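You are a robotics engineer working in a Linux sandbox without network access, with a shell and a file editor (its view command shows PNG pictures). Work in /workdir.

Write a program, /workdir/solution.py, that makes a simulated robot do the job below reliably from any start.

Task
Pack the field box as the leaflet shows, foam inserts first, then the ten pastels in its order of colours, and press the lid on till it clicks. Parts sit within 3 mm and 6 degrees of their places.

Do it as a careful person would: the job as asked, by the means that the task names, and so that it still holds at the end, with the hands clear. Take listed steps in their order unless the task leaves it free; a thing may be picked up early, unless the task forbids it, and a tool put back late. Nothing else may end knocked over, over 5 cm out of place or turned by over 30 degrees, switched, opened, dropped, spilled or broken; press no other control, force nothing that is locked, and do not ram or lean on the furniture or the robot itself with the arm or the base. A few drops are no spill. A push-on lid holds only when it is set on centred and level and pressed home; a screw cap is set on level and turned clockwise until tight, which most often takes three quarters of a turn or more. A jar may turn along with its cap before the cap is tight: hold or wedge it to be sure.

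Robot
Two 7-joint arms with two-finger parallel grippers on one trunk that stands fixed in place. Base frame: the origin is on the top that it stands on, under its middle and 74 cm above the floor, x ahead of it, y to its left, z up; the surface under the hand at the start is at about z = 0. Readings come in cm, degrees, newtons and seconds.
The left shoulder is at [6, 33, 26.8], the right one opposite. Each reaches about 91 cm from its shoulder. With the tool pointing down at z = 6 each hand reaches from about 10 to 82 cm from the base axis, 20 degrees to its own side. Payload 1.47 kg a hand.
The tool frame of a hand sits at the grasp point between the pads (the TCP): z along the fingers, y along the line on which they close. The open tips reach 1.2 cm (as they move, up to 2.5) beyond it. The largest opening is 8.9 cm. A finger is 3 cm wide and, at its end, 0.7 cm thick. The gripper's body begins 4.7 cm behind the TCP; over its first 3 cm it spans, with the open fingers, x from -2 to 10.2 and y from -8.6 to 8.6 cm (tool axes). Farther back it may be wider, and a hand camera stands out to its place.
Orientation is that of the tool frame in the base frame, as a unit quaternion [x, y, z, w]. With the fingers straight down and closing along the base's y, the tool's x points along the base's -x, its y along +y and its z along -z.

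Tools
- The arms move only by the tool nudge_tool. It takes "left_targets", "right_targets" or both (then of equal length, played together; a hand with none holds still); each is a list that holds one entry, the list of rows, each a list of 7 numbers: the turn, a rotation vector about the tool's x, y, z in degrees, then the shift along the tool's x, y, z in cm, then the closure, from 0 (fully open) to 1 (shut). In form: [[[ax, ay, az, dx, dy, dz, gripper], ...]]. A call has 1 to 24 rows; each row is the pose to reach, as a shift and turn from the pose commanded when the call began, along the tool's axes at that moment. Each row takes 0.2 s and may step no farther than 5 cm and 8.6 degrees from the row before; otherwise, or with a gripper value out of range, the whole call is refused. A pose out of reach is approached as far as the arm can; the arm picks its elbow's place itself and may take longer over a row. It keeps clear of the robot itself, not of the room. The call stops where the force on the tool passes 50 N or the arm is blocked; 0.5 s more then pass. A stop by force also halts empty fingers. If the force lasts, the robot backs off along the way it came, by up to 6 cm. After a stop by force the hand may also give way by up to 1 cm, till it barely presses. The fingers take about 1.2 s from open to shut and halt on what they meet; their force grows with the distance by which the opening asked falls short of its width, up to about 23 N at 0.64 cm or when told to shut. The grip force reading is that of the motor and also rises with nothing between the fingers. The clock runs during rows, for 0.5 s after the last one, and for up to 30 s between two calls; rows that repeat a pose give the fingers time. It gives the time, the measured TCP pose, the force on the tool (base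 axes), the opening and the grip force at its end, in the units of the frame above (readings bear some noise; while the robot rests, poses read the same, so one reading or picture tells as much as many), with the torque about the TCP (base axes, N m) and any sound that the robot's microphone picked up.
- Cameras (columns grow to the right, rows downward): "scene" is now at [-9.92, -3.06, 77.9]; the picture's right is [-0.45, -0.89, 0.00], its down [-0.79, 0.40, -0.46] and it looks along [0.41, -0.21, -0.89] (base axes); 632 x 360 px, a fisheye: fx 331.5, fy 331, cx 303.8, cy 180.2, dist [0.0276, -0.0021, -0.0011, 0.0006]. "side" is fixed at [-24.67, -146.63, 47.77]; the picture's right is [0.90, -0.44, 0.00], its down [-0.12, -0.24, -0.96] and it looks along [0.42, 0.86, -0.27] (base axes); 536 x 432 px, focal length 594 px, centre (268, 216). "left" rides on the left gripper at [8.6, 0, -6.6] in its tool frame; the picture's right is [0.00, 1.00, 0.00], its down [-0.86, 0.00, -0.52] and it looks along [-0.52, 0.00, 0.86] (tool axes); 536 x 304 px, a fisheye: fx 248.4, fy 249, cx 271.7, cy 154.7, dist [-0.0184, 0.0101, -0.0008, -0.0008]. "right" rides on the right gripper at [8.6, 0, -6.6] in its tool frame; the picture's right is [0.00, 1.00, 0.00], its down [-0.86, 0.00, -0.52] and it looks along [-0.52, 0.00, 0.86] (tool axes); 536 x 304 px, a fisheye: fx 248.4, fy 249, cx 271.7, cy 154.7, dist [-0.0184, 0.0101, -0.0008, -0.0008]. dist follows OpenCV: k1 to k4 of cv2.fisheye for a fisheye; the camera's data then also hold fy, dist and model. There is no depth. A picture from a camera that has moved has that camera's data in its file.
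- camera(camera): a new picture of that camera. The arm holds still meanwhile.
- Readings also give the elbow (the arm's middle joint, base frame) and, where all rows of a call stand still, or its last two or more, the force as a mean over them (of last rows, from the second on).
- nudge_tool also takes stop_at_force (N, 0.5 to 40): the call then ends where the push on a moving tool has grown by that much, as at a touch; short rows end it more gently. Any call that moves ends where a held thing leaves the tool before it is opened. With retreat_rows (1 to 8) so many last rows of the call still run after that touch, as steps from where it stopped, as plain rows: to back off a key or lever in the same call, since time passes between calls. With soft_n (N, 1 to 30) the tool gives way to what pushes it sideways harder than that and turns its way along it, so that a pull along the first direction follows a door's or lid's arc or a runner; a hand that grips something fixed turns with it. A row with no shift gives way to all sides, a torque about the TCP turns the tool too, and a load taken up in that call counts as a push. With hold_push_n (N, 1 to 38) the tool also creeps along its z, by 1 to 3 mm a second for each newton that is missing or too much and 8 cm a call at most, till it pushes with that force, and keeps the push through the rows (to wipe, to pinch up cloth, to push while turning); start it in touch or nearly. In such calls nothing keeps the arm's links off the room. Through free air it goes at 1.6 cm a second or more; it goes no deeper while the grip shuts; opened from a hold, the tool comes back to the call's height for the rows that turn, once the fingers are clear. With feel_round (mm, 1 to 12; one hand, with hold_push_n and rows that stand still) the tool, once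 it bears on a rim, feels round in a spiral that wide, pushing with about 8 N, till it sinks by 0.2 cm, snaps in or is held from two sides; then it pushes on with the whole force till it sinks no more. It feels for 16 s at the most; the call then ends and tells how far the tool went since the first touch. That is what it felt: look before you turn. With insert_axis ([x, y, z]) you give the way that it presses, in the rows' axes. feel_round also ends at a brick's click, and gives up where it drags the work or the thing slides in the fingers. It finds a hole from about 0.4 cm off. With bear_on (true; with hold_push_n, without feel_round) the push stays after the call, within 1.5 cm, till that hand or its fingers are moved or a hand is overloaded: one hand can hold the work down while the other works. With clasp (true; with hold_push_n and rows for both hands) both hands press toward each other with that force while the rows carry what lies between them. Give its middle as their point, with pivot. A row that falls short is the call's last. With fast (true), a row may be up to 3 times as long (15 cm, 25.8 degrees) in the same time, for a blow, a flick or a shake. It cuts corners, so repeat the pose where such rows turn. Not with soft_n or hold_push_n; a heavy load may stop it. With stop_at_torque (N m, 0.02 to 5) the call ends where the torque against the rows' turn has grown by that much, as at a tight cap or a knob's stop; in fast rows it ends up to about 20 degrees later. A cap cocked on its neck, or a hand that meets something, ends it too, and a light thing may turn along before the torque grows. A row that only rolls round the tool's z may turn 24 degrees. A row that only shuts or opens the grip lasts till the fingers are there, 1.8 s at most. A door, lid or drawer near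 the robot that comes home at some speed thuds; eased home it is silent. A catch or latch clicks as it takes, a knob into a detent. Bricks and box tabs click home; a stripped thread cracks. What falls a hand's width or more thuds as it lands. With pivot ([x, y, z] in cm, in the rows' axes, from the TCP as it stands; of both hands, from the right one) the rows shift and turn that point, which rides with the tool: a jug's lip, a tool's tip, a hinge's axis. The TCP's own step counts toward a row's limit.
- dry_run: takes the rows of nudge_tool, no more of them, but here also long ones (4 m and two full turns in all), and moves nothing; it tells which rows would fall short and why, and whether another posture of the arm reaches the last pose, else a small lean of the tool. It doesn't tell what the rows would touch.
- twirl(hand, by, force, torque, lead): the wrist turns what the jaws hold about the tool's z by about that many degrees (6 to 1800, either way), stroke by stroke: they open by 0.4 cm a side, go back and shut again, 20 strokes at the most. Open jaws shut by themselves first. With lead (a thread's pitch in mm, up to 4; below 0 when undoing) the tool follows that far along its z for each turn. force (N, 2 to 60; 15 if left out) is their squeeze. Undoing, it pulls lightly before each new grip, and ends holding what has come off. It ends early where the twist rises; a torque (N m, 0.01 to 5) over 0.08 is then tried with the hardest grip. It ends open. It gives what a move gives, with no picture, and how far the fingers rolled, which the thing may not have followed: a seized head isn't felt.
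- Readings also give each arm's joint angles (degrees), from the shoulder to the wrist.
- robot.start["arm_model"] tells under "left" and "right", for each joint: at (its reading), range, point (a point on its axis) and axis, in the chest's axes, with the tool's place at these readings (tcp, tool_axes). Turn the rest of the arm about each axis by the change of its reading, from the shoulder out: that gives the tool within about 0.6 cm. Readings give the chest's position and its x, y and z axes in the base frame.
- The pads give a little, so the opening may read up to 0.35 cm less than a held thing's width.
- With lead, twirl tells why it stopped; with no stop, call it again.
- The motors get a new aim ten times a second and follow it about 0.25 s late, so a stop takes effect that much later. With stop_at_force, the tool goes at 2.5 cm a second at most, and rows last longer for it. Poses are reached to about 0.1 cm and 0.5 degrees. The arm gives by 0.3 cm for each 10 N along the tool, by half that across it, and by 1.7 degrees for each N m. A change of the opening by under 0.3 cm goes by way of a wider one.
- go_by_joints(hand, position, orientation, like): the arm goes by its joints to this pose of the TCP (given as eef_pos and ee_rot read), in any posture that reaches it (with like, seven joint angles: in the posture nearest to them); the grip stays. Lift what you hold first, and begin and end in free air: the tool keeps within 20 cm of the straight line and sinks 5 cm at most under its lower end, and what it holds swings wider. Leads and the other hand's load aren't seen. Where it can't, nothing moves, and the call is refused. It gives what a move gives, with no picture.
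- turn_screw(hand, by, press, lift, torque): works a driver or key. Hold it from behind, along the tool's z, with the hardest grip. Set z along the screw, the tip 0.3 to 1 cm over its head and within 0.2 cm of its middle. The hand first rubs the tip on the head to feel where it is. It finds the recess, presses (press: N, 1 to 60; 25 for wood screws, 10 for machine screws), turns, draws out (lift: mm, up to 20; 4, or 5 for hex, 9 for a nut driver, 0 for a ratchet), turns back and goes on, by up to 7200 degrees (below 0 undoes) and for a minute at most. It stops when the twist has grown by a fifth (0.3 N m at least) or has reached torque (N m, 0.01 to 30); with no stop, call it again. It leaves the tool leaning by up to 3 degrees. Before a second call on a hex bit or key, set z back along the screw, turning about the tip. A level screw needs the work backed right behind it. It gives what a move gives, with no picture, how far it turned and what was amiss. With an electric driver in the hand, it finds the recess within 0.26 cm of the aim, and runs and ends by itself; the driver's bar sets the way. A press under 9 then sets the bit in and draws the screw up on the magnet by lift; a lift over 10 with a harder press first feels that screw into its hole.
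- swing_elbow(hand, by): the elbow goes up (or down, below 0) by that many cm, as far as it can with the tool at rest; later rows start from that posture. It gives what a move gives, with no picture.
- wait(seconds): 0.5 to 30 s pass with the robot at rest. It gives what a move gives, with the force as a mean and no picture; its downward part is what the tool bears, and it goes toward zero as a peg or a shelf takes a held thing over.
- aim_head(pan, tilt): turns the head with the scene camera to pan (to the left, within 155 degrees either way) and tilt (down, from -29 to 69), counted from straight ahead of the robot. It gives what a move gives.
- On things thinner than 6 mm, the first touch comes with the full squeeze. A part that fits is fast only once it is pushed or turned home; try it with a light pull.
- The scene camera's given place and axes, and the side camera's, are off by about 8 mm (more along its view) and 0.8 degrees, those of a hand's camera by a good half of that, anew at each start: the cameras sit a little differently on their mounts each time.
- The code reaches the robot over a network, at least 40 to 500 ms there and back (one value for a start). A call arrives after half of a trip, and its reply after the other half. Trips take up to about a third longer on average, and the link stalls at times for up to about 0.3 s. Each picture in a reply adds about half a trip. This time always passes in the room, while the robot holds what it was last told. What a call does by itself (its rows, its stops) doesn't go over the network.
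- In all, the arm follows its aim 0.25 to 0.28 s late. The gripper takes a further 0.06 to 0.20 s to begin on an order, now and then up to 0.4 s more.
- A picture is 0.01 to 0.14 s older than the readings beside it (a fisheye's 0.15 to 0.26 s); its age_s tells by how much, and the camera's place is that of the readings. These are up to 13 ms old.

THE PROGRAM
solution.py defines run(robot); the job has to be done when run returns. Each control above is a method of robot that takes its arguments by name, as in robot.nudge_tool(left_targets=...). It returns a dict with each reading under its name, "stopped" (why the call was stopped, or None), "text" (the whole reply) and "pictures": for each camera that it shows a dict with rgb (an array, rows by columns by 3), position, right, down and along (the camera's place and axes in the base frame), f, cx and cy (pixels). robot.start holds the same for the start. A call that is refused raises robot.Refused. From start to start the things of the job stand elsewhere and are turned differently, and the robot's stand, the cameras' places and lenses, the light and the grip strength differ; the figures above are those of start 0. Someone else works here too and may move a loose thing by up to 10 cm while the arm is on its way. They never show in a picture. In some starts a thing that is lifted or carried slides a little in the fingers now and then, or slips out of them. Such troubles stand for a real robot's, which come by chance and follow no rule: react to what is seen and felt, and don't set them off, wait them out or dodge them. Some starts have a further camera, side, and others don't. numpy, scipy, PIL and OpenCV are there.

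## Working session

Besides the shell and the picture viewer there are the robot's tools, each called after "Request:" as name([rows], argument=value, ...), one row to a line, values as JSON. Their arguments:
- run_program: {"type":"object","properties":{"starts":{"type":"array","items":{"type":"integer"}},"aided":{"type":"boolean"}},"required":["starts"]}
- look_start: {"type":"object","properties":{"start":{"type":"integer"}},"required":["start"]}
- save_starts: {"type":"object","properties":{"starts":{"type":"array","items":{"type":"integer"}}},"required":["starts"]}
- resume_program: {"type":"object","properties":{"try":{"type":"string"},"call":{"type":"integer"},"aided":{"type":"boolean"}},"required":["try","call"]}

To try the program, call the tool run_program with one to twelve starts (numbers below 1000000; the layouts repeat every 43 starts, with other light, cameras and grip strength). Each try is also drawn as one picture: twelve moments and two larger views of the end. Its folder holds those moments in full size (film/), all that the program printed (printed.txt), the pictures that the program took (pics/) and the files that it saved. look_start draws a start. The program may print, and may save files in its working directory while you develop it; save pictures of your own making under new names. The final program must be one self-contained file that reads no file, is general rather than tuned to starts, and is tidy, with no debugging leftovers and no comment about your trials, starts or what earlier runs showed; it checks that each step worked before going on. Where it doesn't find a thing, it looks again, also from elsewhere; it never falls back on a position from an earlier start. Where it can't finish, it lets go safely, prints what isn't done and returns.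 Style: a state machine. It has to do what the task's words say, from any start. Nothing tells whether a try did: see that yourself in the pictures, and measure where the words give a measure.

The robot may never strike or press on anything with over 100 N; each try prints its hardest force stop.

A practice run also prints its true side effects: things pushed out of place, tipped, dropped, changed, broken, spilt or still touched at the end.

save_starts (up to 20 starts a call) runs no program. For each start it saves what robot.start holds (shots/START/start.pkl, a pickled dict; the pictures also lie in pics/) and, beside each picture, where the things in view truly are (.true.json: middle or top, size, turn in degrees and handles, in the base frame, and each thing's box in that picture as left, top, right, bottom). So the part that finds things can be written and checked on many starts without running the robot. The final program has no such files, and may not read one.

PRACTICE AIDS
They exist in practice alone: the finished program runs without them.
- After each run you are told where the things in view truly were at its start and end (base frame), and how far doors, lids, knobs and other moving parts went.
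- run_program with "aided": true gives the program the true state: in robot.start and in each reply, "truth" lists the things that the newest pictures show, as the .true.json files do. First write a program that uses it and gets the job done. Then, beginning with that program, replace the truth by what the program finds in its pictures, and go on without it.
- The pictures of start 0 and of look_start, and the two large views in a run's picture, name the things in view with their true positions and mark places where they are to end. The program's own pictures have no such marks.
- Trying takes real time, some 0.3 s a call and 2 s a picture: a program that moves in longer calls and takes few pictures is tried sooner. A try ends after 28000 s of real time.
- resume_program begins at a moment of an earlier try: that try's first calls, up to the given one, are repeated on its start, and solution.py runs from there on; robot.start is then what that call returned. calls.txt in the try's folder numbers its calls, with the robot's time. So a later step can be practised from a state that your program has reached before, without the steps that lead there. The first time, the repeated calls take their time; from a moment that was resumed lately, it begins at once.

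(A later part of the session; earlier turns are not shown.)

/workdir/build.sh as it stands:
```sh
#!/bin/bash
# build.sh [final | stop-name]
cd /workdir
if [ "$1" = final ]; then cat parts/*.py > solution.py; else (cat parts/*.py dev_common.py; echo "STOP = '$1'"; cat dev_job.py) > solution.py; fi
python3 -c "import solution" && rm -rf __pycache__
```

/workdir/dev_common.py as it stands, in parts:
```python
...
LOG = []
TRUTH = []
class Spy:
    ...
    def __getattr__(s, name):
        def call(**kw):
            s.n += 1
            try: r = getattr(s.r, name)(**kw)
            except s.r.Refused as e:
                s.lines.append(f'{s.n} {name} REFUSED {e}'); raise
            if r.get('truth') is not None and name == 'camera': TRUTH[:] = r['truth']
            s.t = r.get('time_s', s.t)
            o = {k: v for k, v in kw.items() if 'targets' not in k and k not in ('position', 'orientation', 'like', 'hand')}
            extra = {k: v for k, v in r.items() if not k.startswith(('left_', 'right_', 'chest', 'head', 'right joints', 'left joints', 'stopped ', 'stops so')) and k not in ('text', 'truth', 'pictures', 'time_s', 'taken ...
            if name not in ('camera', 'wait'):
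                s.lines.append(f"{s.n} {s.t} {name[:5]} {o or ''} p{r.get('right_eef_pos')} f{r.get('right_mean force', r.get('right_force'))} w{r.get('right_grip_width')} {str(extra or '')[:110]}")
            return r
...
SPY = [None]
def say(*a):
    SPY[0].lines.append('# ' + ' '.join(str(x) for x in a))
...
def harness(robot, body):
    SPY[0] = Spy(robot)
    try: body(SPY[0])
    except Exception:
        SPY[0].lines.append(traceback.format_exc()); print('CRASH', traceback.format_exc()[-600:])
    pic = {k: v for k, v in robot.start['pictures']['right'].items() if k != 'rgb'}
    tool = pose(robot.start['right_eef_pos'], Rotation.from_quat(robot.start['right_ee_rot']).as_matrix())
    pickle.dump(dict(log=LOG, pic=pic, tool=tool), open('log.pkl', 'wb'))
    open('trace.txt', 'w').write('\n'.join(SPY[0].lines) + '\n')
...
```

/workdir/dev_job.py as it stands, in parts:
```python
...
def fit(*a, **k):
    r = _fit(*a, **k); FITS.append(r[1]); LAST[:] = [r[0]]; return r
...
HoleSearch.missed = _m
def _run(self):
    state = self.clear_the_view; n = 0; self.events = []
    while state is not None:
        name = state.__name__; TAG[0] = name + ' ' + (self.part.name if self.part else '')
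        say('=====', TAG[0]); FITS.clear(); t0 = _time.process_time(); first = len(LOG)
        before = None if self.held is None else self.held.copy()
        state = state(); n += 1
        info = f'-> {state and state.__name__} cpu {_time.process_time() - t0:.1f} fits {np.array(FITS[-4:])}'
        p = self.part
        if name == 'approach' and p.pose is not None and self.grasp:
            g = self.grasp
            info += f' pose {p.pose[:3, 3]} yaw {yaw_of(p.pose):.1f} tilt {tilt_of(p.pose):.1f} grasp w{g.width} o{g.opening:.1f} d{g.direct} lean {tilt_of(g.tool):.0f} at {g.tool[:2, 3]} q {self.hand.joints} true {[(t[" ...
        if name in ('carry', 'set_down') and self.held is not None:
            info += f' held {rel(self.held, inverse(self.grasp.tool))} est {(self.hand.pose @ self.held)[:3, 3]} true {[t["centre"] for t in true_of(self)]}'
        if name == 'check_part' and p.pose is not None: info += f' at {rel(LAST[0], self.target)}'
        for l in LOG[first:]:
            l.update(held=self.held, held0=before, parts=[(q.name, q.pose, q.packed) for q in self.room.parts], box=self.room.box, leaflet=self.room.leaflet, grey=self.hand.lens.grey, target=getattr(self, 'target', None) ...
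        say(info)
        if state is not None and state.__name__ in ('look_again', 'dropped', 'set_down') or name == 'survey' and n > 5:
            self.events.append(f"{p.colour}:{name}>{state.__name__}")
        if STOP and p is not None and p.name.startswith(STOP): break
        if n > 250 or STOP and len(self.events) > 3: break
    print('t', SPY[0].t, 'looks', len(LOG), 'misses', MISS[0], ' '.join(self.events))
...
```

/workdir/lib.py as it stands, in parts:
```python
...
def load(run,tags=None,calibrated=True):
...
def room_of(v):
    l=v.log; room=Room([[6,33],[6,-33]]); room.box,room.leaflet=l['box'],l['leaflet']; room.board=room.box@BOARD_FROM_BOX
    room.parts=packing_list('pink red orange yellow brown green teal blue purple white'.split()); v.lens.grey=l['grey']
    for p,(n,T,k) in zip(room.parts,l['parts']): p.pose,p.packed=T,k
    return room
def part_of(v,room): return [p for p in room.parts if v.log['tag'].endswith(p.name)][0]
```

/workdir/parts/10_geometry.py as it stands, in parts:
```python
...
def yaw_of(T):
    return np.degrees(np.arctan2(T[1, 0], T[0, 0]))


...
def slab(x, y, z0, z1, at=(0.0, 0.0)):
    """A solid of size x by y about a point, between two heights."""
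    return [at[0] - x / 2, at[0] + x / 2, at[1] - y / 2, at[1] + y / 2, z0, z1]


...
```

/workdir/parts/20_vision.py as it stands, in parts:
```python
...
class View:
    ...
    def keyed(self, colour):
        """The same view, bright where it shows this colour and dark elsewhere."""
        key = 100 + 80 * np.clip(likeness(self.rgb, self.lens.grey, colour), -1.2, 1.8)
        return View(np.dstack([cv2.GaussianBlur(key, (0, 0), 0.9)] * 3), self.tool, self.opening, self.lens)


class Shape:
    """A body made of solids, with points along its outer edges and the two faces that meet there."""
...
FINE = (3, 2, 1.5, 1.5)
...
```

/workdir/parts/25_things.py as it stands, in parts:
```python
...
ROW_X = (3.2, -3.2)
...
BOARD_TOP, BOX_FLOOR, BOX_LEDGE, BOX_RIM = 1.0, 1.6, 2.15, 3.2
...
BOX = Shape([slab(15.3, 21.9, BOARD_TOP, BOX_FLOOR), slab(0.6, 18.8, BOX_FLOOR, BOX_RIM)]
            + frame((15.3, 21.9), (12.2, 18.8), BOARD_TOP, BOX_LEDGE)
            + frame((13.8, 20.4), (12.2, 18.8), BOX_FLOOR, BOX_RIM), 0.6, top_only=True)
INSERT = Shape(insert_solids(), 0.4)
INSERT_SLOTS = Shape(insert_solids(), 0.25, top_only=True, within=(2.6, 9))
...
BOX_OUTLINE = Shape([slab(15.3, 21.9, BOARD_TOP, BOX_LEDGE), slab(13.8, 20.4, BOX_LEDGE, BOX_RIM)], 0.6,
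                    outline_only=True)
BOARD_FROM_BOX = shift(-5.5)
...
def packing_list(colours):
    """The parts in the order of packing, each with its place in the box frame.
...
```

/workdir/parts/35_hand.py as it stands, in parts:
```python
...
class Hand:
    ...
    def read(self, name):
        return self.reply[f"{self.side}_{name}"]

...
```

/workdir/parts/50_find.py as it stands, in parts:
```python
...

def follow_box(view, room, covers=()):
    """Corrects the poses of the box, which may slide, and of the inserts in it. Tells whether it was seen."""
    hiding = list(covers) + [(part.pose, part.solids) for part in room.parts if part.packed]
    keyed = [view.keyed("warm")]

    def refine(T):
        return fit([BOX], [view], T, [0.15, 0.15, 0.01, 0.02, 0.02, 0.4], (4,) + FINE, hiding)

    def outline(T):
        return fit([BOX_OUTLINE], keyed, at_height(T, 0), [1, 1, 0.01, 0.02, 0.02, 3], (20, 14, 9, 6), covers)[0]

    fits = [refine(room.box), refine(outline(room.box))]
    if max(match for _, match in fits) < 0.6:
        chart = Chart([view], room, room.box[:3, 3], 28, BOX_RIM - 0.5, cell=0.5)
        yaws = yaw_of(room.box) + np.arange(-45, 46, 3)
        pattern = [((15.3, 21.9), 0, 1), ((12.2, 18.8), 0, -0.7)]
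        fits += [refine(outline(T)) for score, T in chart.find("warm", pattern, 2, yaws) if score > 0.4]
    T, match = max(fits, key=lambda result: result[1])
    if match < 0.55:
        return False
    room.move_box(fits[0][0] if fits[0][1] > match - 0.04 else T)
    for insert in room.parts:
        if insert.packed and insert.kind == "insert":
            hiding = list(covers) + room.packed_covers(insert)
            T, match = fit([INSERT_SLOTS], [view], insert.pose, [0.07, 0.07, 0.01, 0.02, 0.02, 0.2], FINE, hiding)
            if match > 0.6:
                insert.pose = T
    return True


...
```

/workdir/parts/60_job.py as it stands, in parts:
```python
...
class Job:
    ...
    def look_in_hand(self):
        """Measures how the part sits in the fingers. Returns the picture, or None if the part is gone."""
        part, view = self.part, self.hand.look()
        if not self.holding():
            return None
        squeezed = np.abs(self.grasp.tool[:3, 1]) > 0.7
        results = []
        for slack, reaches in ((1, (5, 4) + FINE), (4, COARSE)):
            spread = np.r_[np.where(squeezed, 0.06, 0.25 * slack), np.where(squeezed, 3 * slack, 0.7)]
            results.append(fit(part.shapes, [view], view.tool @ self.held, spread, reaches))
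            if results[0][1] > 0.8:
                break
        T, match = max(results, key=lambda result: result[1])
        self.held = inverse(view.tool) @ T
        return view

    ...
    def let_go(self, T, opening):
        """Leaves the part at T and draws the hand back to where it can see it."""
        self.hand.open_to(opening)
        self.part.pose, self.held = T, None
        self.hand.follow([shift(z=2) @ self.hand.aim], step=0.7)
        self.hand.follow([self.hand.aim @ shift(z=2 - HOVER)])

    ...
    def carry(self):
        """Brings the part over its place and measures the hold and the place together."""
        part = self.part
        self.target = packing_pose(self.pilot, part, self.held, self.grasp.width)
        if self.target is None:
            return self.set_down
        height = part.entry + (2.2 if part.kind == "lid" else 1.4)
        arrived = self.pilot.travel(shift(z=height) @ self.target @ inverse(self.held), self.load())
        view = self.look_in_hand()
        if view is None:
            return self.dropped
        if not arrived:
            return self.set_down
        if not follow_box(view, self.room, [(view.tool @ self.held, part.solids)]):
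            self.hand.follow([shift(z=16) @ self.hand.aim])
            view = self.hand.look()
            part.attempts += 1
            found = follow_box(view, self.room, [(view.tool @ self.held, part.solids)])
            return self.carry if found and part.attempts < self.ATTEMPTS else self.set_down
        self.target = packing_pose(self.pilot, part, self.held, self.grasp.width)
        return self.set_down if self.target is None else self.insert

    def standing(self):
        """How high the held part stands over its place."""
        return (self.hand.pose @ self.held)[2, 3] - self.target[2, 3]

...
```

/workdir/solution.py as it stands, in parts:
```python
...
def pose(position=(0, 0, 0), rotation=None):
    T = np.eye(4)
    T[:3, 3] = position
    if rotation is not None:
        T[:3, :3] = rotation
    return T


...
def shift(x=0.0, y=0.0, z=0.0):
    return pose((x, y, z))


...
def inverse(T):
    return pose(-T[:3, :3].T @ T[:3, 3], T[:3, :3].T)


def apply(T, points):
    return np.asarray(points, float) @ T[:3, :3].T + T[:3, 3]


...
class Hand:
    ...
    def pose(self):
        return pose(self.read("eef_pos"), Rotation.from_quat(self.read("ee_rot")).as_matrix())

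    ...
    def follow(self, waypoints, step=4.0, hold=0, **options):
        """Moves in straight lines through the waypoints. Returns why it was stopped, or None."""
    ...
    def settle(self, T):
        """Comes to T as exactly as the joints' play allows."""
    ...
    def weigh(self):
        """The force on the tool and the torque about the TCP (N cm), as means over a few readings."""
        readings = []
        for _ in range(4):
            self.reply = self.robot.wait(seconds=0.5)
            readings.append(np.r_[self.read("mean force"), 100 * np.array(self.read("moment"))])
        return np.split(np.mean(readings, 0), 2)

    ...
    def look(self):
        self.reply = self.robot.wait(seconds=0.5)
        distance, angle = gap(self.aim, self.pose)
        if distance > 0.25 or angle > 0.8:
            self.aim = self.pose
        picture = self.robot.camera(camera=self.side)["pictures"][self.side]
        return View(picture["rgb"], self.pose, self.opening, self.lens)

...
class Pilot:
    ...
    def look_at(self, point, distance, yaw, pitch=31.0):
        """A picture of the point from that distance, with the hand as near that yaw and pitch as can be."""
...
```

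View /workdir/v/m.png

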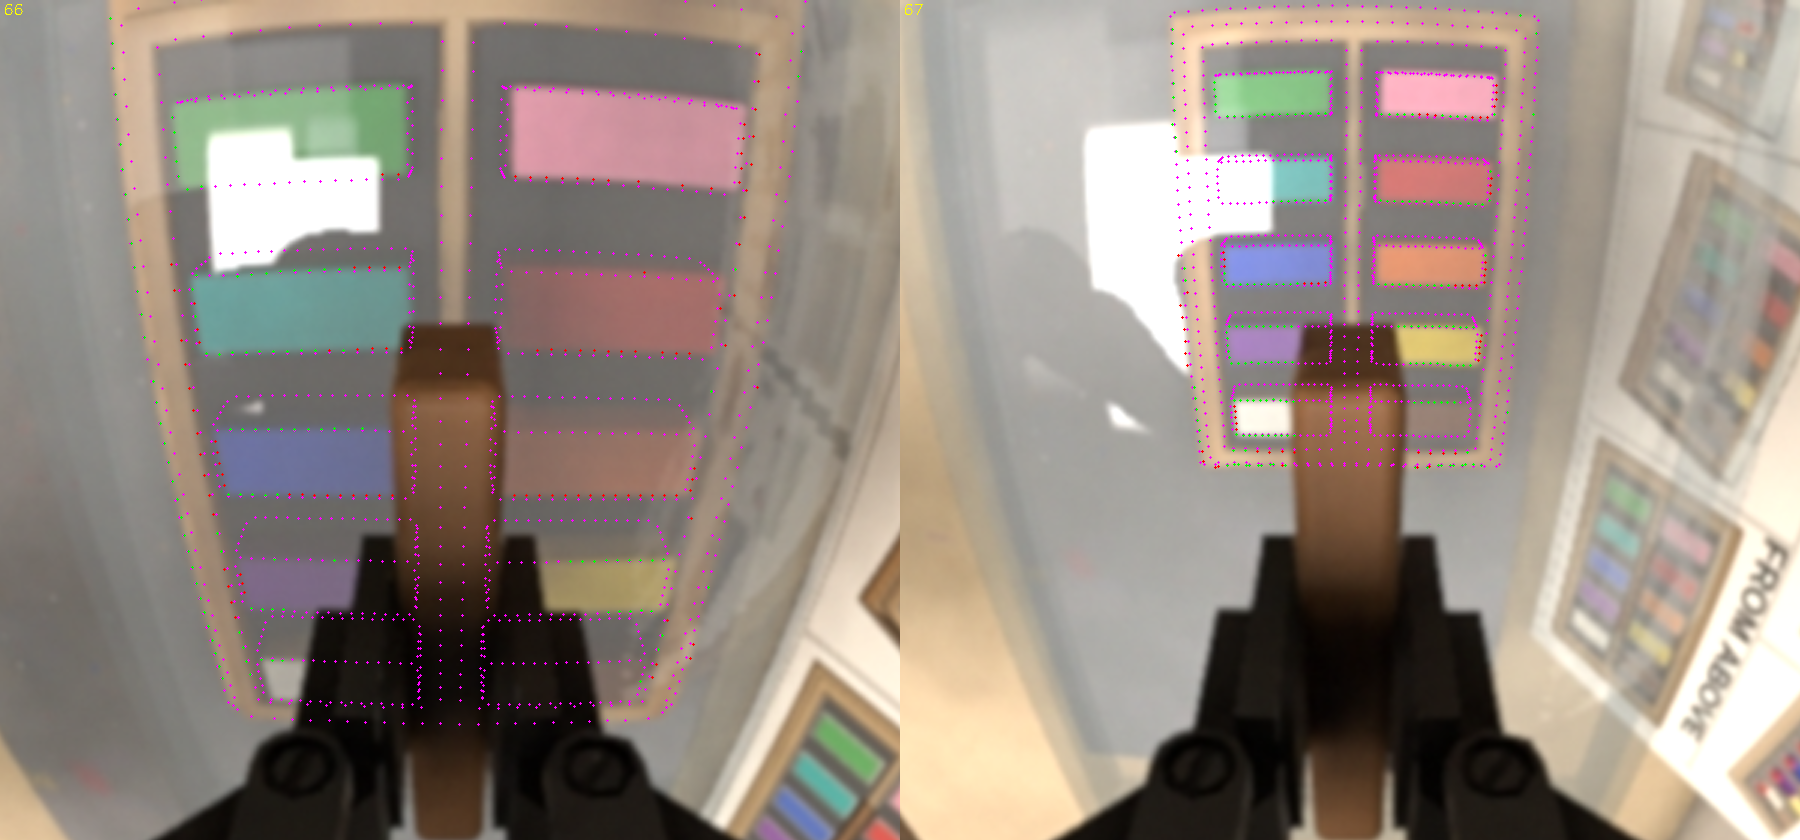

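```bash
cd /workdir && cat > t18.py <<'E'
exec(open('lib.py').read())
for v in load('012_start33',['carry','check']):
    b=[t for t in v.log['truth'] if 'field box' in t['name']][0]
    if 'lid' not in v.log['tag']: print(v.i,v.log['box'][:2,3],round(yaw_of(v.log['box']),2),b['centre'][:2],end=' | ')
print()
OPEN=Shape([slab(5.8,18.8,BOX_RIM-.01,BOX_RIM,(x,0)) for x in ROW_X],0.4,top_only=True,clear=True)
FL=Shape([slab(15.3,21.9,BOX_LEDGE-.01,BOX_LEDGE)],0.4,top_only=True,clear=True)
CL=Shape(BOX.solids,0.6,top_only=True,clear=True)
for v in load('012_start33',['carry lid']):
    room=room_of(v); p=part_of(v,room); l=v.log
    T=v.tool@l['held0']
    cov=[(T,p.opaque)]+[(q.pose,q.solids) for q in room.parts if q.packed and q.kind=='pastel']
    for name,sh,vv in (('clear',[CL],v),('open',[OPEN],v),('open+fl',[OPEN,FL],v),('outline',[BOX_OUTLINE],v.keyed('warm'))):
        B,m=fit(sh,[vv],room.box,[0.15,0.15,.01,.02,.02,.4],(4,)+FINE,cov); print(v.i,name,B[:2,3],round(yaw_of(B),2),round(m,2),end=' | ')
    print()
E
python3 t18.py
```

```text
11 [ 42.8  -25.03] 0.34 [42.8, -25.0] | 12 [ 42.79 -25.  ] 0.37 [42.8, -25.0] | 14 [ 42.67 -24.96] 0.18 [42.8, -25.0] | 15 [ 42.75 -24.99] 0.26 [42.8, -25.0] | 17 [ 42.81 -25.06] 0.14 [42.8, -25.0] | 20 [ 42.8  -25.12] 0.11 [42.8, -25.0] | 21 [ 42.81 -25.06] 0.15 [42.8, -25.0] | 23 [ 42.79 -25.03] 0.33 [42.8, -25.0] | 24 [ 42.79 -25.  ] 0.37 [42.8, -25.0] | 26 [ 42.74 -25.02] 0.34 [42.8, -25.0] | 27 [ 42.8  -25.02] 0.26 [42.8, -25.0] | 29 [ 42.78 -25.  ] 0.4 [42.8, -25.0] | 32 [ 42.78 -25.  ] 0.4 [42.8, -25.0] | 33 [ 42.78 -24.98] 0.29 [42.8, -25.0] | 35 [ 42.79 -25.  ] 0.54 [42.8, -25.0] | 36 [ 42.8  -24.98] 0.48 [42.8, -25.0] | 38 [ 42.77 -24.97] 0.63 [42.8, -25.0] | 39 [ 42.83 -24.99] 0.43 [42.8, -25.0] | 42 [ 42.86 -25.  ] 0.26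 [42.8, -25.0] | 45 [ 42.73 -24.99] 0.35 [42.8, -25.0] | 46 [ 42.74 -24.98] 0.39 [42.8, -25.0] | 50 [ 42.7  -25.01] 0.5 [42.8, -25.0] | 53 [ 42.73 -24.98] 0.4 [42.8, -25.0] | 54 [ 42.83 -24.93] 0.26 [42.8, -25.0] | 56 [ 42.71 -24.97] 0.15 [42.8, -25.0] | 59 [ 42.69 -24.97] 0.19 [42.8, -25.0] | 60 [ 42.75 -24.96] 0.39 [42.8, -25.0] | 62 [ 42.73 -24.96] 0.07 [42.8, -25.0] | 63 [ 42.81 -24.96] 0.19 [42.9, -25.0] | 
66 clear [ 42.85 -24.96] 0.32 0.55 | 66 open [ 42.71 -24.92] 0.47 0.77 | 66 open+fl [ 42.84 -24.91] 0.4 0.6 | 66 outline [ 42.81 -24.96] 0.41 0.54 | 
67 clear [ 42.85 -25.04] 0.48 0.85 | 67 open [ 42.81 -24.96] 0.35 0.77 | 67 open+fl [ 42.85 -24.96] 0.49 0.81 | 67 outline [ 42.82 -25.08] 0.36 0.47 | 
70 clear [ 42.82 -24.96] 0.29 0.56 | 70 open [ 42.69 -24.93] 0.41 0.79 | 70 open+fl [ 42.82 -24.92] 0.34 0.58 | 70 outline [ 42.79 -24.96] 0.36 0.54 | 
71 clear [ 42.85 -25.03] 0.42 0.85 | 71 open [ 42.83 -24.96] 0.24 0.84 | 71 open+fl [ 42.84 -24.95] 0.4 0.85 | 71 outline [ 42.79 -25.04] 0.24 0.46 | 
74 clear [ 42.85 -24.96] 0.33 0.56 | 74 open [ 42.72 -24.92] 0.44 0.75 | 74 open+fl [ 42.85 -24.92] 0.37 0.64 | 74 outline [ 42.82 -24.96] 0.32 0.54 | 
75 clear [ 42.84 -24.97] 0.39 0.84 | 75 open [ 42.82 -24.91] 0.31 0.86 | 75 open+fl [ 42.84 -24.91] 0.39 0.84 | 75 outline [ 42.84 -25.01] 0.31 0.5 | 
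78 clear [ 42.83 -24.96] 0.34 0.55 | 78 open [ 42.7  -24.92] 0.45 0.78 | 78 open+fl [ 42.83 -24.91] 0.39 0.63 | 78 outline [ 42.8  -24.96] 0.35 0.54 | 
79 clear [ 42.81 -25.  ] 0.39 0.88 | 79 open [ 42.8  -24.94] 0.24 0.76 | 79 open+fl [ 42.81 -24.93] 0.39 0.8 | 79 outline [ 42.79 -25.04] 0.28 0.49 | 
```

```bash
cd /workdir && grep -n -E 'look #6[345]' runs/012_start33/trace.txt; sed -n 455,466p runs/012_start33/calls.txt | cut -c1-150; python3 - <<'E'
p='parts/25_things.py'; s=open(p).read()
s=s.replace('''INSERT = Shape(''','''BOX_THROUGH_LID = Shape(BOX.solids, 0.6, top_only=True, clear=True)
INSERT = Shape(''',1)
open(p,'w').write(s)
p='parts/50_find.py'; s=open(p).read()
s=s.replace('def follow_box(view, room, covers=()):','def follow_box(view, room, covers=(), shape=BOX):')
s=s.replace("return fit([BOX], [view], T, [0.15","return fit([shape], [view], T, [0.15")
open(p,'w').write(s)
p='parts/60_job.py'; s=open(p).read()
s=s.replace('''height = part.entry + (2.2 if part.kind == "lid" else 1.4)''','''height = part.entry + (8 if part.kind == "lid" else 1.4)''')
s=s.replace('''follow_box(view, self.room, [(view.tool @ self.held, part.solids)])''','''follow_box(view, self.room, [(view.tool @ self.held, part.opaque)], BOX_THROUGH_LID if part.kind == "lid" else BOX)''')
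s=s.replace('''np.where(squeezed, 3 * slack, 0.7)]''','''np.where(squeezed, (0.7 if part.kind == "lid" else 3) * slack, 0.7)]''')
open(p,'w').write(s)
E
cat > mkresume.py <<'E'
# mkresume.py run look_index state : appends a resume entry to solution.py
import sys,pickle,glob,base64,zlib,numpy as np
run,i,state=sys.argv[1],int(sys.argv[2]),sys.argv[3]
D=pickle.load(open(f'/workdir/runs/{run}/log.pkl','rb')); l=D['log'][i]
start=D.get('start')
if start is None:
    start=pickle.load(open(f"/workdir/shots/{run.split('start')[1]}/start.pkl",'rb'))
    for p in start['pictures'].values(): p.pop('rgb',None)
    start.pop('truth',None)
blob=base64.b64encode(zlib.compress(pickle.dumps(dict(l=l,start=start)))).decode()
open('/workdir/solution.py','a').write(f'''
import base64, zlib
SAVED = pickle.loads(zlib.decompress(base64.b64decode("{blob}")))
def resumed(r):
    now = r.start; l = SAVED['l']; r.start = SAVED['start']
    job = Job(r)
    now = r.wait(seconds=0.5)
    for h in (job.hand, job.idle):
        h.reply = now; h.aim = h.pose; h.closure = 1 - h.opening / h.WIDEST
    job.hand.lens.error = l['error'].copy(); job.hand.lens.grey = l['grey']
    room = job.room; room.box, room.leaflet = l['box'], l['leaflet']; room.board = l.get('board', room.box @ BOARD_FROM_BOX); room.idle_hand = job.idle.pose
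    room.parts = packing_list([n.split()[0] for n, _, _ in l['parts'][2:12]])
    for p, (n, T, k) in zip(room.parts, l['parts']): p.pose, p.packed = T, k
    job.part = next((p for p in room.parts if l['tag'].endswith(p.name)), None)
    job.run(job.{state})
def run(robot): harness(robot, resumed)
''')
print('call',l['n'])
E
python3 - <<'E'
p='/workdir/dev_job.py'; s=open(p).read()
s=s.replace("def _run(self):\n    state = self.clear_the_view;","def _run(self, state=None):\n    state = state or self.clear_the_view;")
s=s.replace("box=self.room.box,","box=self.room.box, board=self.room.board,")
open(p,'w').write(s)
p='/workdir/dev_common.py'; s=open(p).read()
s=s.replace("""    pic = {k: v for k, v in robot.start['pictures']['right'].items() if k != 'rgb'}
    tool = pose(robot.start['right_eef_pos'], Rotation.from_quat(robot.start['right_ee_rot']).as_matrix())
    pickle.dump(dict(log=LOG, pic=pic, tool=tool), open('log.pkl', 'wb'))""","""    start = dict(SPY[0].start); start.pop('truth', None)
    start['pictures'] = {n: {k: v for k, v in p.items() if k != 'rgb'} for n, p in start['pictures'].items()}
    tool = pose(start['right_eef_pos'], Rotation.from_quat(start['right_ee_rot']).as_matrix())
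    pickle.dump(dict(log=LOG, pic=start['pictures']['right'], tool=tool, start=start), open('log.pkl', 'wb'))""")
s=s.replace("{str(extra or '')[:110]}","m{r.get('right_moment')} {str(extra or '')[:110]}")
open(p,'w').write(s)
E
cat > exp_lid.py <<'E'
OFF = (0, 0)
def _ins(self):
    hand, part = self.hand, self.part
    tool = self.target @ shift(*OFF) @ inverse(self.held)
    hand.settle(shift(z=part.entry + 0.3) @ tool)
    say('weigh', hand.weigh())
    for k in range(34):
        hand.follow([shift(z=-0.1) @ hand.aim], step=0.12, hold=3)
        f = hand.read('mean force')
        say('standing %.2f' % self.standing(), 'aim %.2f' % ((hand.aim @ self.held)[2, 3] - self.target[2, 3]), f, hand.read('moment'), [l for l in hand.reply['text'].split('\n') if 'sound' in l.lower() or 'click' in l.lower()])
        if f[2] > 36: break
    hand.look(); say([t for t in TRUTH if 'lid' in t['name'] or 'field box' in t['name']])
    for k in range(14):
        hand.follow([shift(z=0.12) @ hand.aim], step=0.12, hold=3)
        f = hand.read('mean force')
        say('standing %.2f' % self.standing(), 'aim %.2f' % ((hand.aim @ self.held)[2, 3] - self.target[2, 3]), f)
        if f[2] < -7: break
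    hand.look(); say([t for t in TRUTH if 'lid' in t['name'] or 'field box' in t['name']])
    self.let_go(self.target, 4.0)
    hand.look(); say([t for t in TRUTH if 'lid' in t['name'] or 'field box' in t['name']])
    self.pilot.look_at(apply(self.room.box, (0, 0, 4)), 24, yaw_of(self.room.box), 15)
    self.pilot.look_at(apply(self.room.box, (-7, 0, 3)), 20, yaw_of(self.room.box) + 180, -30)
    return None
_ins.__name__ = 'insert'
Job.insert = _ins
E
./build.sh; cat exp_lid.py >> solution.py; python3 mkresume.py 012_start33 63 choose_part
```

```text
621:466 look #63 check_part white pastel
628:470 look #64 approach lid
632:475 look #65 approach lid
455 886.8 s wait
456 887.0 s camera
457 888.7 s nudge_tool
458 890.7 s nudge_tool
459 892.3 s nudge_tool
460 894.1 s nudge_tool
461 895.9 s nudge_tool
462 897.5 s nudge_tool
463 898.9 s nudge_tool
464 900.1 s nudge_tool
465 901.4 s wait
466 901.7 s camera
call 466
```

Request:
resume_program(try="012_start33", call=466, aided=true)

```text
start 33: the program ran to its end; ended at 1057 s after 91 calls; force stops 0; side effects: none; picture: runs/013_start33/film.png
truly, at the start (base frame, cm): foam insert middle [26.1, 3.0, 1.8], turned 127.0 degrees; foam insert middle [25.3, -26.5, 1.8], turned -96.0 degrees; green block pastel middle [34.4, -54.8, 1.9], turned 102.0 degrees; teal block pastel middle [51.8, -42.0, 1.9], turned -176.0 degrees; blue block pastel middle [25.9, -64.1, 1.6], turned 148.0 degrees; purple block pastel middle [29.6, -48.4, 1.9], turned -93.0 degrees; white block pastel middle [24.8, -55.3, 1.9], turned -31.0 degrees; pink block pastel middle [32.7, -66.1, 0.9], turned -18.0 degrees; red block pastel middle [47.2, -52.9, 1.9], turned 147.0 degrees; orange block pastel middle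 [39.1, -59.3, 1.9], turned 104.0 degrees; yellow block pastel middle [22.8, -44.1, 1.9], turned -116.0 degrees; brown block pastel middle [38.8, -66.8, 0.9], turned 1.0 degrees; acrylic lid middle [43.3, 0.5, 4.5], turned -90.0 degrees; field box middle [42.8, -25.0, 2.1], turned -90.0 degrees; packing work board middle [37.3, -25.0, 0.9], turned -90.0 degrees; leaflet middle [64.6, -28.6, 13.3], turned -92.0 degrees
truly, at the end (base frame, cm): foam insert middle [46.1, -25.0, 2.4], turned 90.0 degrees; foam insert middle [39.6, -24.9, 2.4], turned -90.0 degrees; green block pastel middle [39.6, -17.7, 3.3], turned -90.0 degrees; teal block pastel middle [39.6, -21.3, 3.3], turned -90.0 degrees; blue block pastel middle [39.6, -24.9, 3.3], turned 90.0 degrees; purple block pastel middle [39.7, -28.5, 3.3], turned 90.0 degrees; white block pastel middle [39.6, -32.1, 3.3], turned 90.0 degrees; pink block pastel middle [46.2, -17.7, 3.3], turned 90.0 degrees; red block pastel middle [46.2, -21.3, 3.3], turned -90.0 degrees; orange block pastel middle [46.2, -24.9, 3.3], turned 90.0 degrees; yellow block pastel middle [46.2, -28.6, 3.3], turned -90.0 degrees; brown block pastel middle [46.2, -32.2, 3.3], turned 90.0 degrees; acrylic lid middle [42.9, -25.0, 4.9], turned 90.0 degrees; packing work board middle [37.3, -25.0, 0.9], turned -90.0 degrees; field box middle [42.9, -25.0, 2.1], turned -90.0 degrees; leaflet middle [64.6, -28.6, 13.3], turned -92.0 degrees
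t 1056.1 looks 8 misses 0
```

```bash
cd /workdir && grep -E '^#|click|sound' runs/013_start33/trace.txt | cut -c1-330
```

```text
# ===== choose_part white pastel
# -> approach cpu 0.0 fits []
# ===== approach lid
# -> pick cpu 4.7 fits [0.55 0.48 0.53 0.55] pose [43.34  0.49  1.8 ] yaw 0.3 tilt 0.0 grasp w1.4 o4.0 dTrue lean 0 at [ 0. -0.] q [ 35.7  10.7   6.5 116.4  -1.6  53.3 133. ] true [([43.3, 0.5, 4.5], -90.0, 0)]
# ===== pick lid
# -> carry cpu 0.0 fits []
# ===== carry lid
# -> insert cpu 1.1 fits [0.41 0.72 0.   0.  ] held [ 0.01  0.09 -0.06 -0.13  0.02  0.52] est [ 42.82 -25.06  11.13] true [[42.8, -25.0, 13.9]]
# ===== insert lid
# weigh [array([-0.02, -0.01, -2.53]), array([-0.5 , -1.5 , -0.25])]
# standing 1.29 aim 1.26 [0.13, 0.04, -2.57] [-0.02, 0.0, 0.03] []
# standing 1.21 aim 1.16 [-0.19, -0.03, -2.37] [0.0, 0.01, -0.01] []
# standing 1.04 aim 1.06 [-0.18, -0.02, -2.3] [-0.01, 0.01, 0.0] []
# standing 0.97 aim 0.96 [0.08, 0.28, -2.33] [0.0, -0.01, -0.03] []
# standing 0.89 aim 0.86 [-0.22, -0.31, -2.43] [-0.02, -0.02, 0.02] []
# standing 0.82 aim 0.76 [-0.51, -0.08, -2.04] [0.0, 0.02, 0.02] []
# standing 0.77 aim 0.66 [-0.52, 0.2, -2.36] [0.02, 0.05, 0.03] []
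# standing 0.64 aim 0.56 [0.09, 0.01, -1.88] [-0.01, -0.04, 0.11] []
# standing 0.48 aim 0.46 [0.36, 0.16, -2.16] [-0.04, 0.0, 0.04] []
# standing 0.45 aim 0.36 [0.01, -0.1, -1.05] [-0.11, -0.01, 0.02] []
# standing 0.39 aim 0.26 [0.02, 0.42, 1.0] [-0.24, 0.02, 0.0] []
# standing 0.17 aim 0.16 [0.61, -0.46, -2.36] [-0.03, -0.04, 0.06] []
# standing 0.12 aim 0.06 [0.15, 0.17, -1.48] [0.07, -0.08, 0.05] []
# standing 0.11 aim -0.04 [-0.01, -0.3, -0.12] [0.12, -0.03, 0.02] []
# standing 0.07 aim -0.14 [-0.31, -0.83, 2.26] [0.18, -0.08, 0.05] []
# standing 0.07 aim -0.24 [-1.09, -1.22, 5.52] [0.15, -0.08, 0.08] []
# standing 0.07 aim -0.34 [-0.51, -1.85, 6.82] [0.14, -0.03, 0.09] []
# standing 0.06 aim -0.44 [-3.58, -1.54, 10.13] [0.13, -0.01, 0.1] []
# standing 0.06 aim -0.54 [-2.4, -1.99, 11.96] [0.15, 0.06, 0.12] []
# standing 0.05 aim -0.64 [-3.01, -1.17, 13.35] [0.12, 0.1, 0.06] []
# standing 0.05 aim -0.74 [-4.17, -1.35, 15.96] [0.13, 0.07, 0.1] []
# standing 0.04 aim -0.84 [-5.06, -1.25, 17.77] [0.1, 0.16, 0.1] []
# standing -0.06 aim -0.94 [-6.63, -2.28, 19.55] [0.12, 0.13, 0.16] []
# standing -0.06 aim -1.04 [-6.79, -1.73, 20.68] [0.18, 0.14, 0.14] []
# standing -0.06 aim -1.14 [-7.8, -1.91, 23.11] [-0.2, 0.13, 0.01] []
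# standing -0.06 aim -1.24 [-8.99, -2.12, 25.85] [-0.15, 0.12, -0.04] []
# standing -0.06 aim -1.34 [-7.81, -3.29, 26.94] [-0.12, 0.17, 0.17] []
# standing -0.07 aim -1.44 [-9.13, -3.32, 29.33] [-0.07, 0.16, 0.1] []
# standing -0.07 aim -0.07 [-9.99, -1.58, 31.33] [0.01, 0.22, 0.11] []
# standing -0.20 aim -0.17 [-9.78, -1.82, 31.17] [-0.08, 0.17, 0.04] []
# standing -0.22 aim -0.27 [-8.87, -2.46, 32.06] [-0.06, 0.25, 0.02] []
# standing -0.24 aim -0.37 [-9.3, -2.79, 32.6] [-0.06, 0.2, 0.04] []
# standing -0.37 aim -0.47 [-8.25, -2.4, 31.39] [-0.07, 0.2, 0.1] []
# standing -0.53 aim -0.57 [-8.12, -2.11, 30.92] [0.02, 0.15, 0.09] []
# [{'name': 'acrylic lid', 'centre': [43.3, -24.9, 4.9], 'size': [21.4, 14.8, 5.3], 'yaw': 90.0, 'tilt': 0, 'foot_top_z': [2.2, 7.5]}, {'name': 'field box', 'centre': [43.3, -24.9, 2.1], 'size': [21.9, 15.3, 2.2], 'yaw': -90.0, 'tilt': 0, 'foot_top_z': [1.0, 3.2]}]
# standing -0.54 aim -0.45 [-3.71, -0.91, 26.0]
# standing -0.54 aim -0.33 [-2.69, -0.64, 23.26]
# standing -0.55 aim -0.21 [-0.25, -0.07, 18.76]
# standing -0.56 aim -0.09 [0.83, 0.32, 16.34]
# standing -0.56 aim 0.03 [1.9, 0.11, 13.81]
# standing -0.57 aim 0.15 [3.21, 0.69, 11.66]
# standing -0.58 aim 0.27 [5.91, 1.39, 6.35]
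# standing -0.58 aim 0.39 [4.67, 2.12, 5.5]
# standing -0.58 aim 0.51 [5.13, 2.29, 3.5]
# standing -0.59 aim 0.63 [4.32, 1.19, 1.96]
# standing -0.58 aim 0.75 [4.3, 1.41, 0.66]
# standing -0.58 aim 0.87 [1.69, 0.64, -2.21]
# standing -0.58 aim -0.58 [-0.29, 0.29, -5.07]
# standing -0.49 aim -0.46 [0.06, -0.11, -7.06]
# [{'name': 'acrylic lid', 'centre': [42.8, -25.0, 4.9], 'size': [21.4, 14.8, 5.3], 'yaw': 90.0, 'tilt': 0, 'foot_top_z': [2.3, 7.6]}, {'name': 'field box', 'centre': [42.8, -25.0, 2.2], 'size': [21.9, 15.3, 2.2], 'yaw': -90.0, 'tilt': 0, 'foot_top_z': [1.1, 3.3]}]
# [{'name': 'acrylic lid', 'centre': [42.9, -25.0, 4.9], 'size': [21.4, 14.8, 5.3], 'yaw': 90.0, 'tilt': 0, 'foot_top_z': [2.2, 7.5]}, {'name': 'field box', 'centre': [42.9, -25.0, 2.1], 'size': [21.9, 15.3, 2.2], 'yaw': -90.0, 'tilt': 0, 'foot_top_z': [1.0, 3.2]}]
# -> None cpu 1.0 fits []
```

```bash
cd /workdir && grep -v '^#' runs/013_start33/trace.txt | grep -o "m\[[^]]*\] .*" | sed -E 's/^m\[[^]]*\] //' | sort | uniq -c | cut -c1-200; ls runs/013_start33 runs/013_start33/pics | head -40; cat runs/013_start33/printed.txt | head; grep -n -i -E 'click|sound|heard' -r runs/013_start33/*.txt | head
```

```text
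     67 
      1 {'heard': 'snap'}
runs/013_start33:
calls.txt
film
film.png
log.pkl
pics
printed.txt
solution.py
trace.txt

runs/013_start33/pics:
515_right.json
515_right.png
520_right.json
520_right.png
525_right.json
525_right.png
534_right.json
534_right.png
580_right.json
580_right.png
597_right.json
597_right.png
602_right.json
602_right.png
605_right.json
605_right.png
609_right.json
609_right.png
t 1056.1 looks 8 misses 0 
runs/013_start33/trace.txt:74:50 988.7 nudge  p[42.92, -24.89, 7.87] f[-6.63, -2.28, 19.55] w1.38 m[0.12, 0.13, 0.16] {'heard': 'snap'}
```

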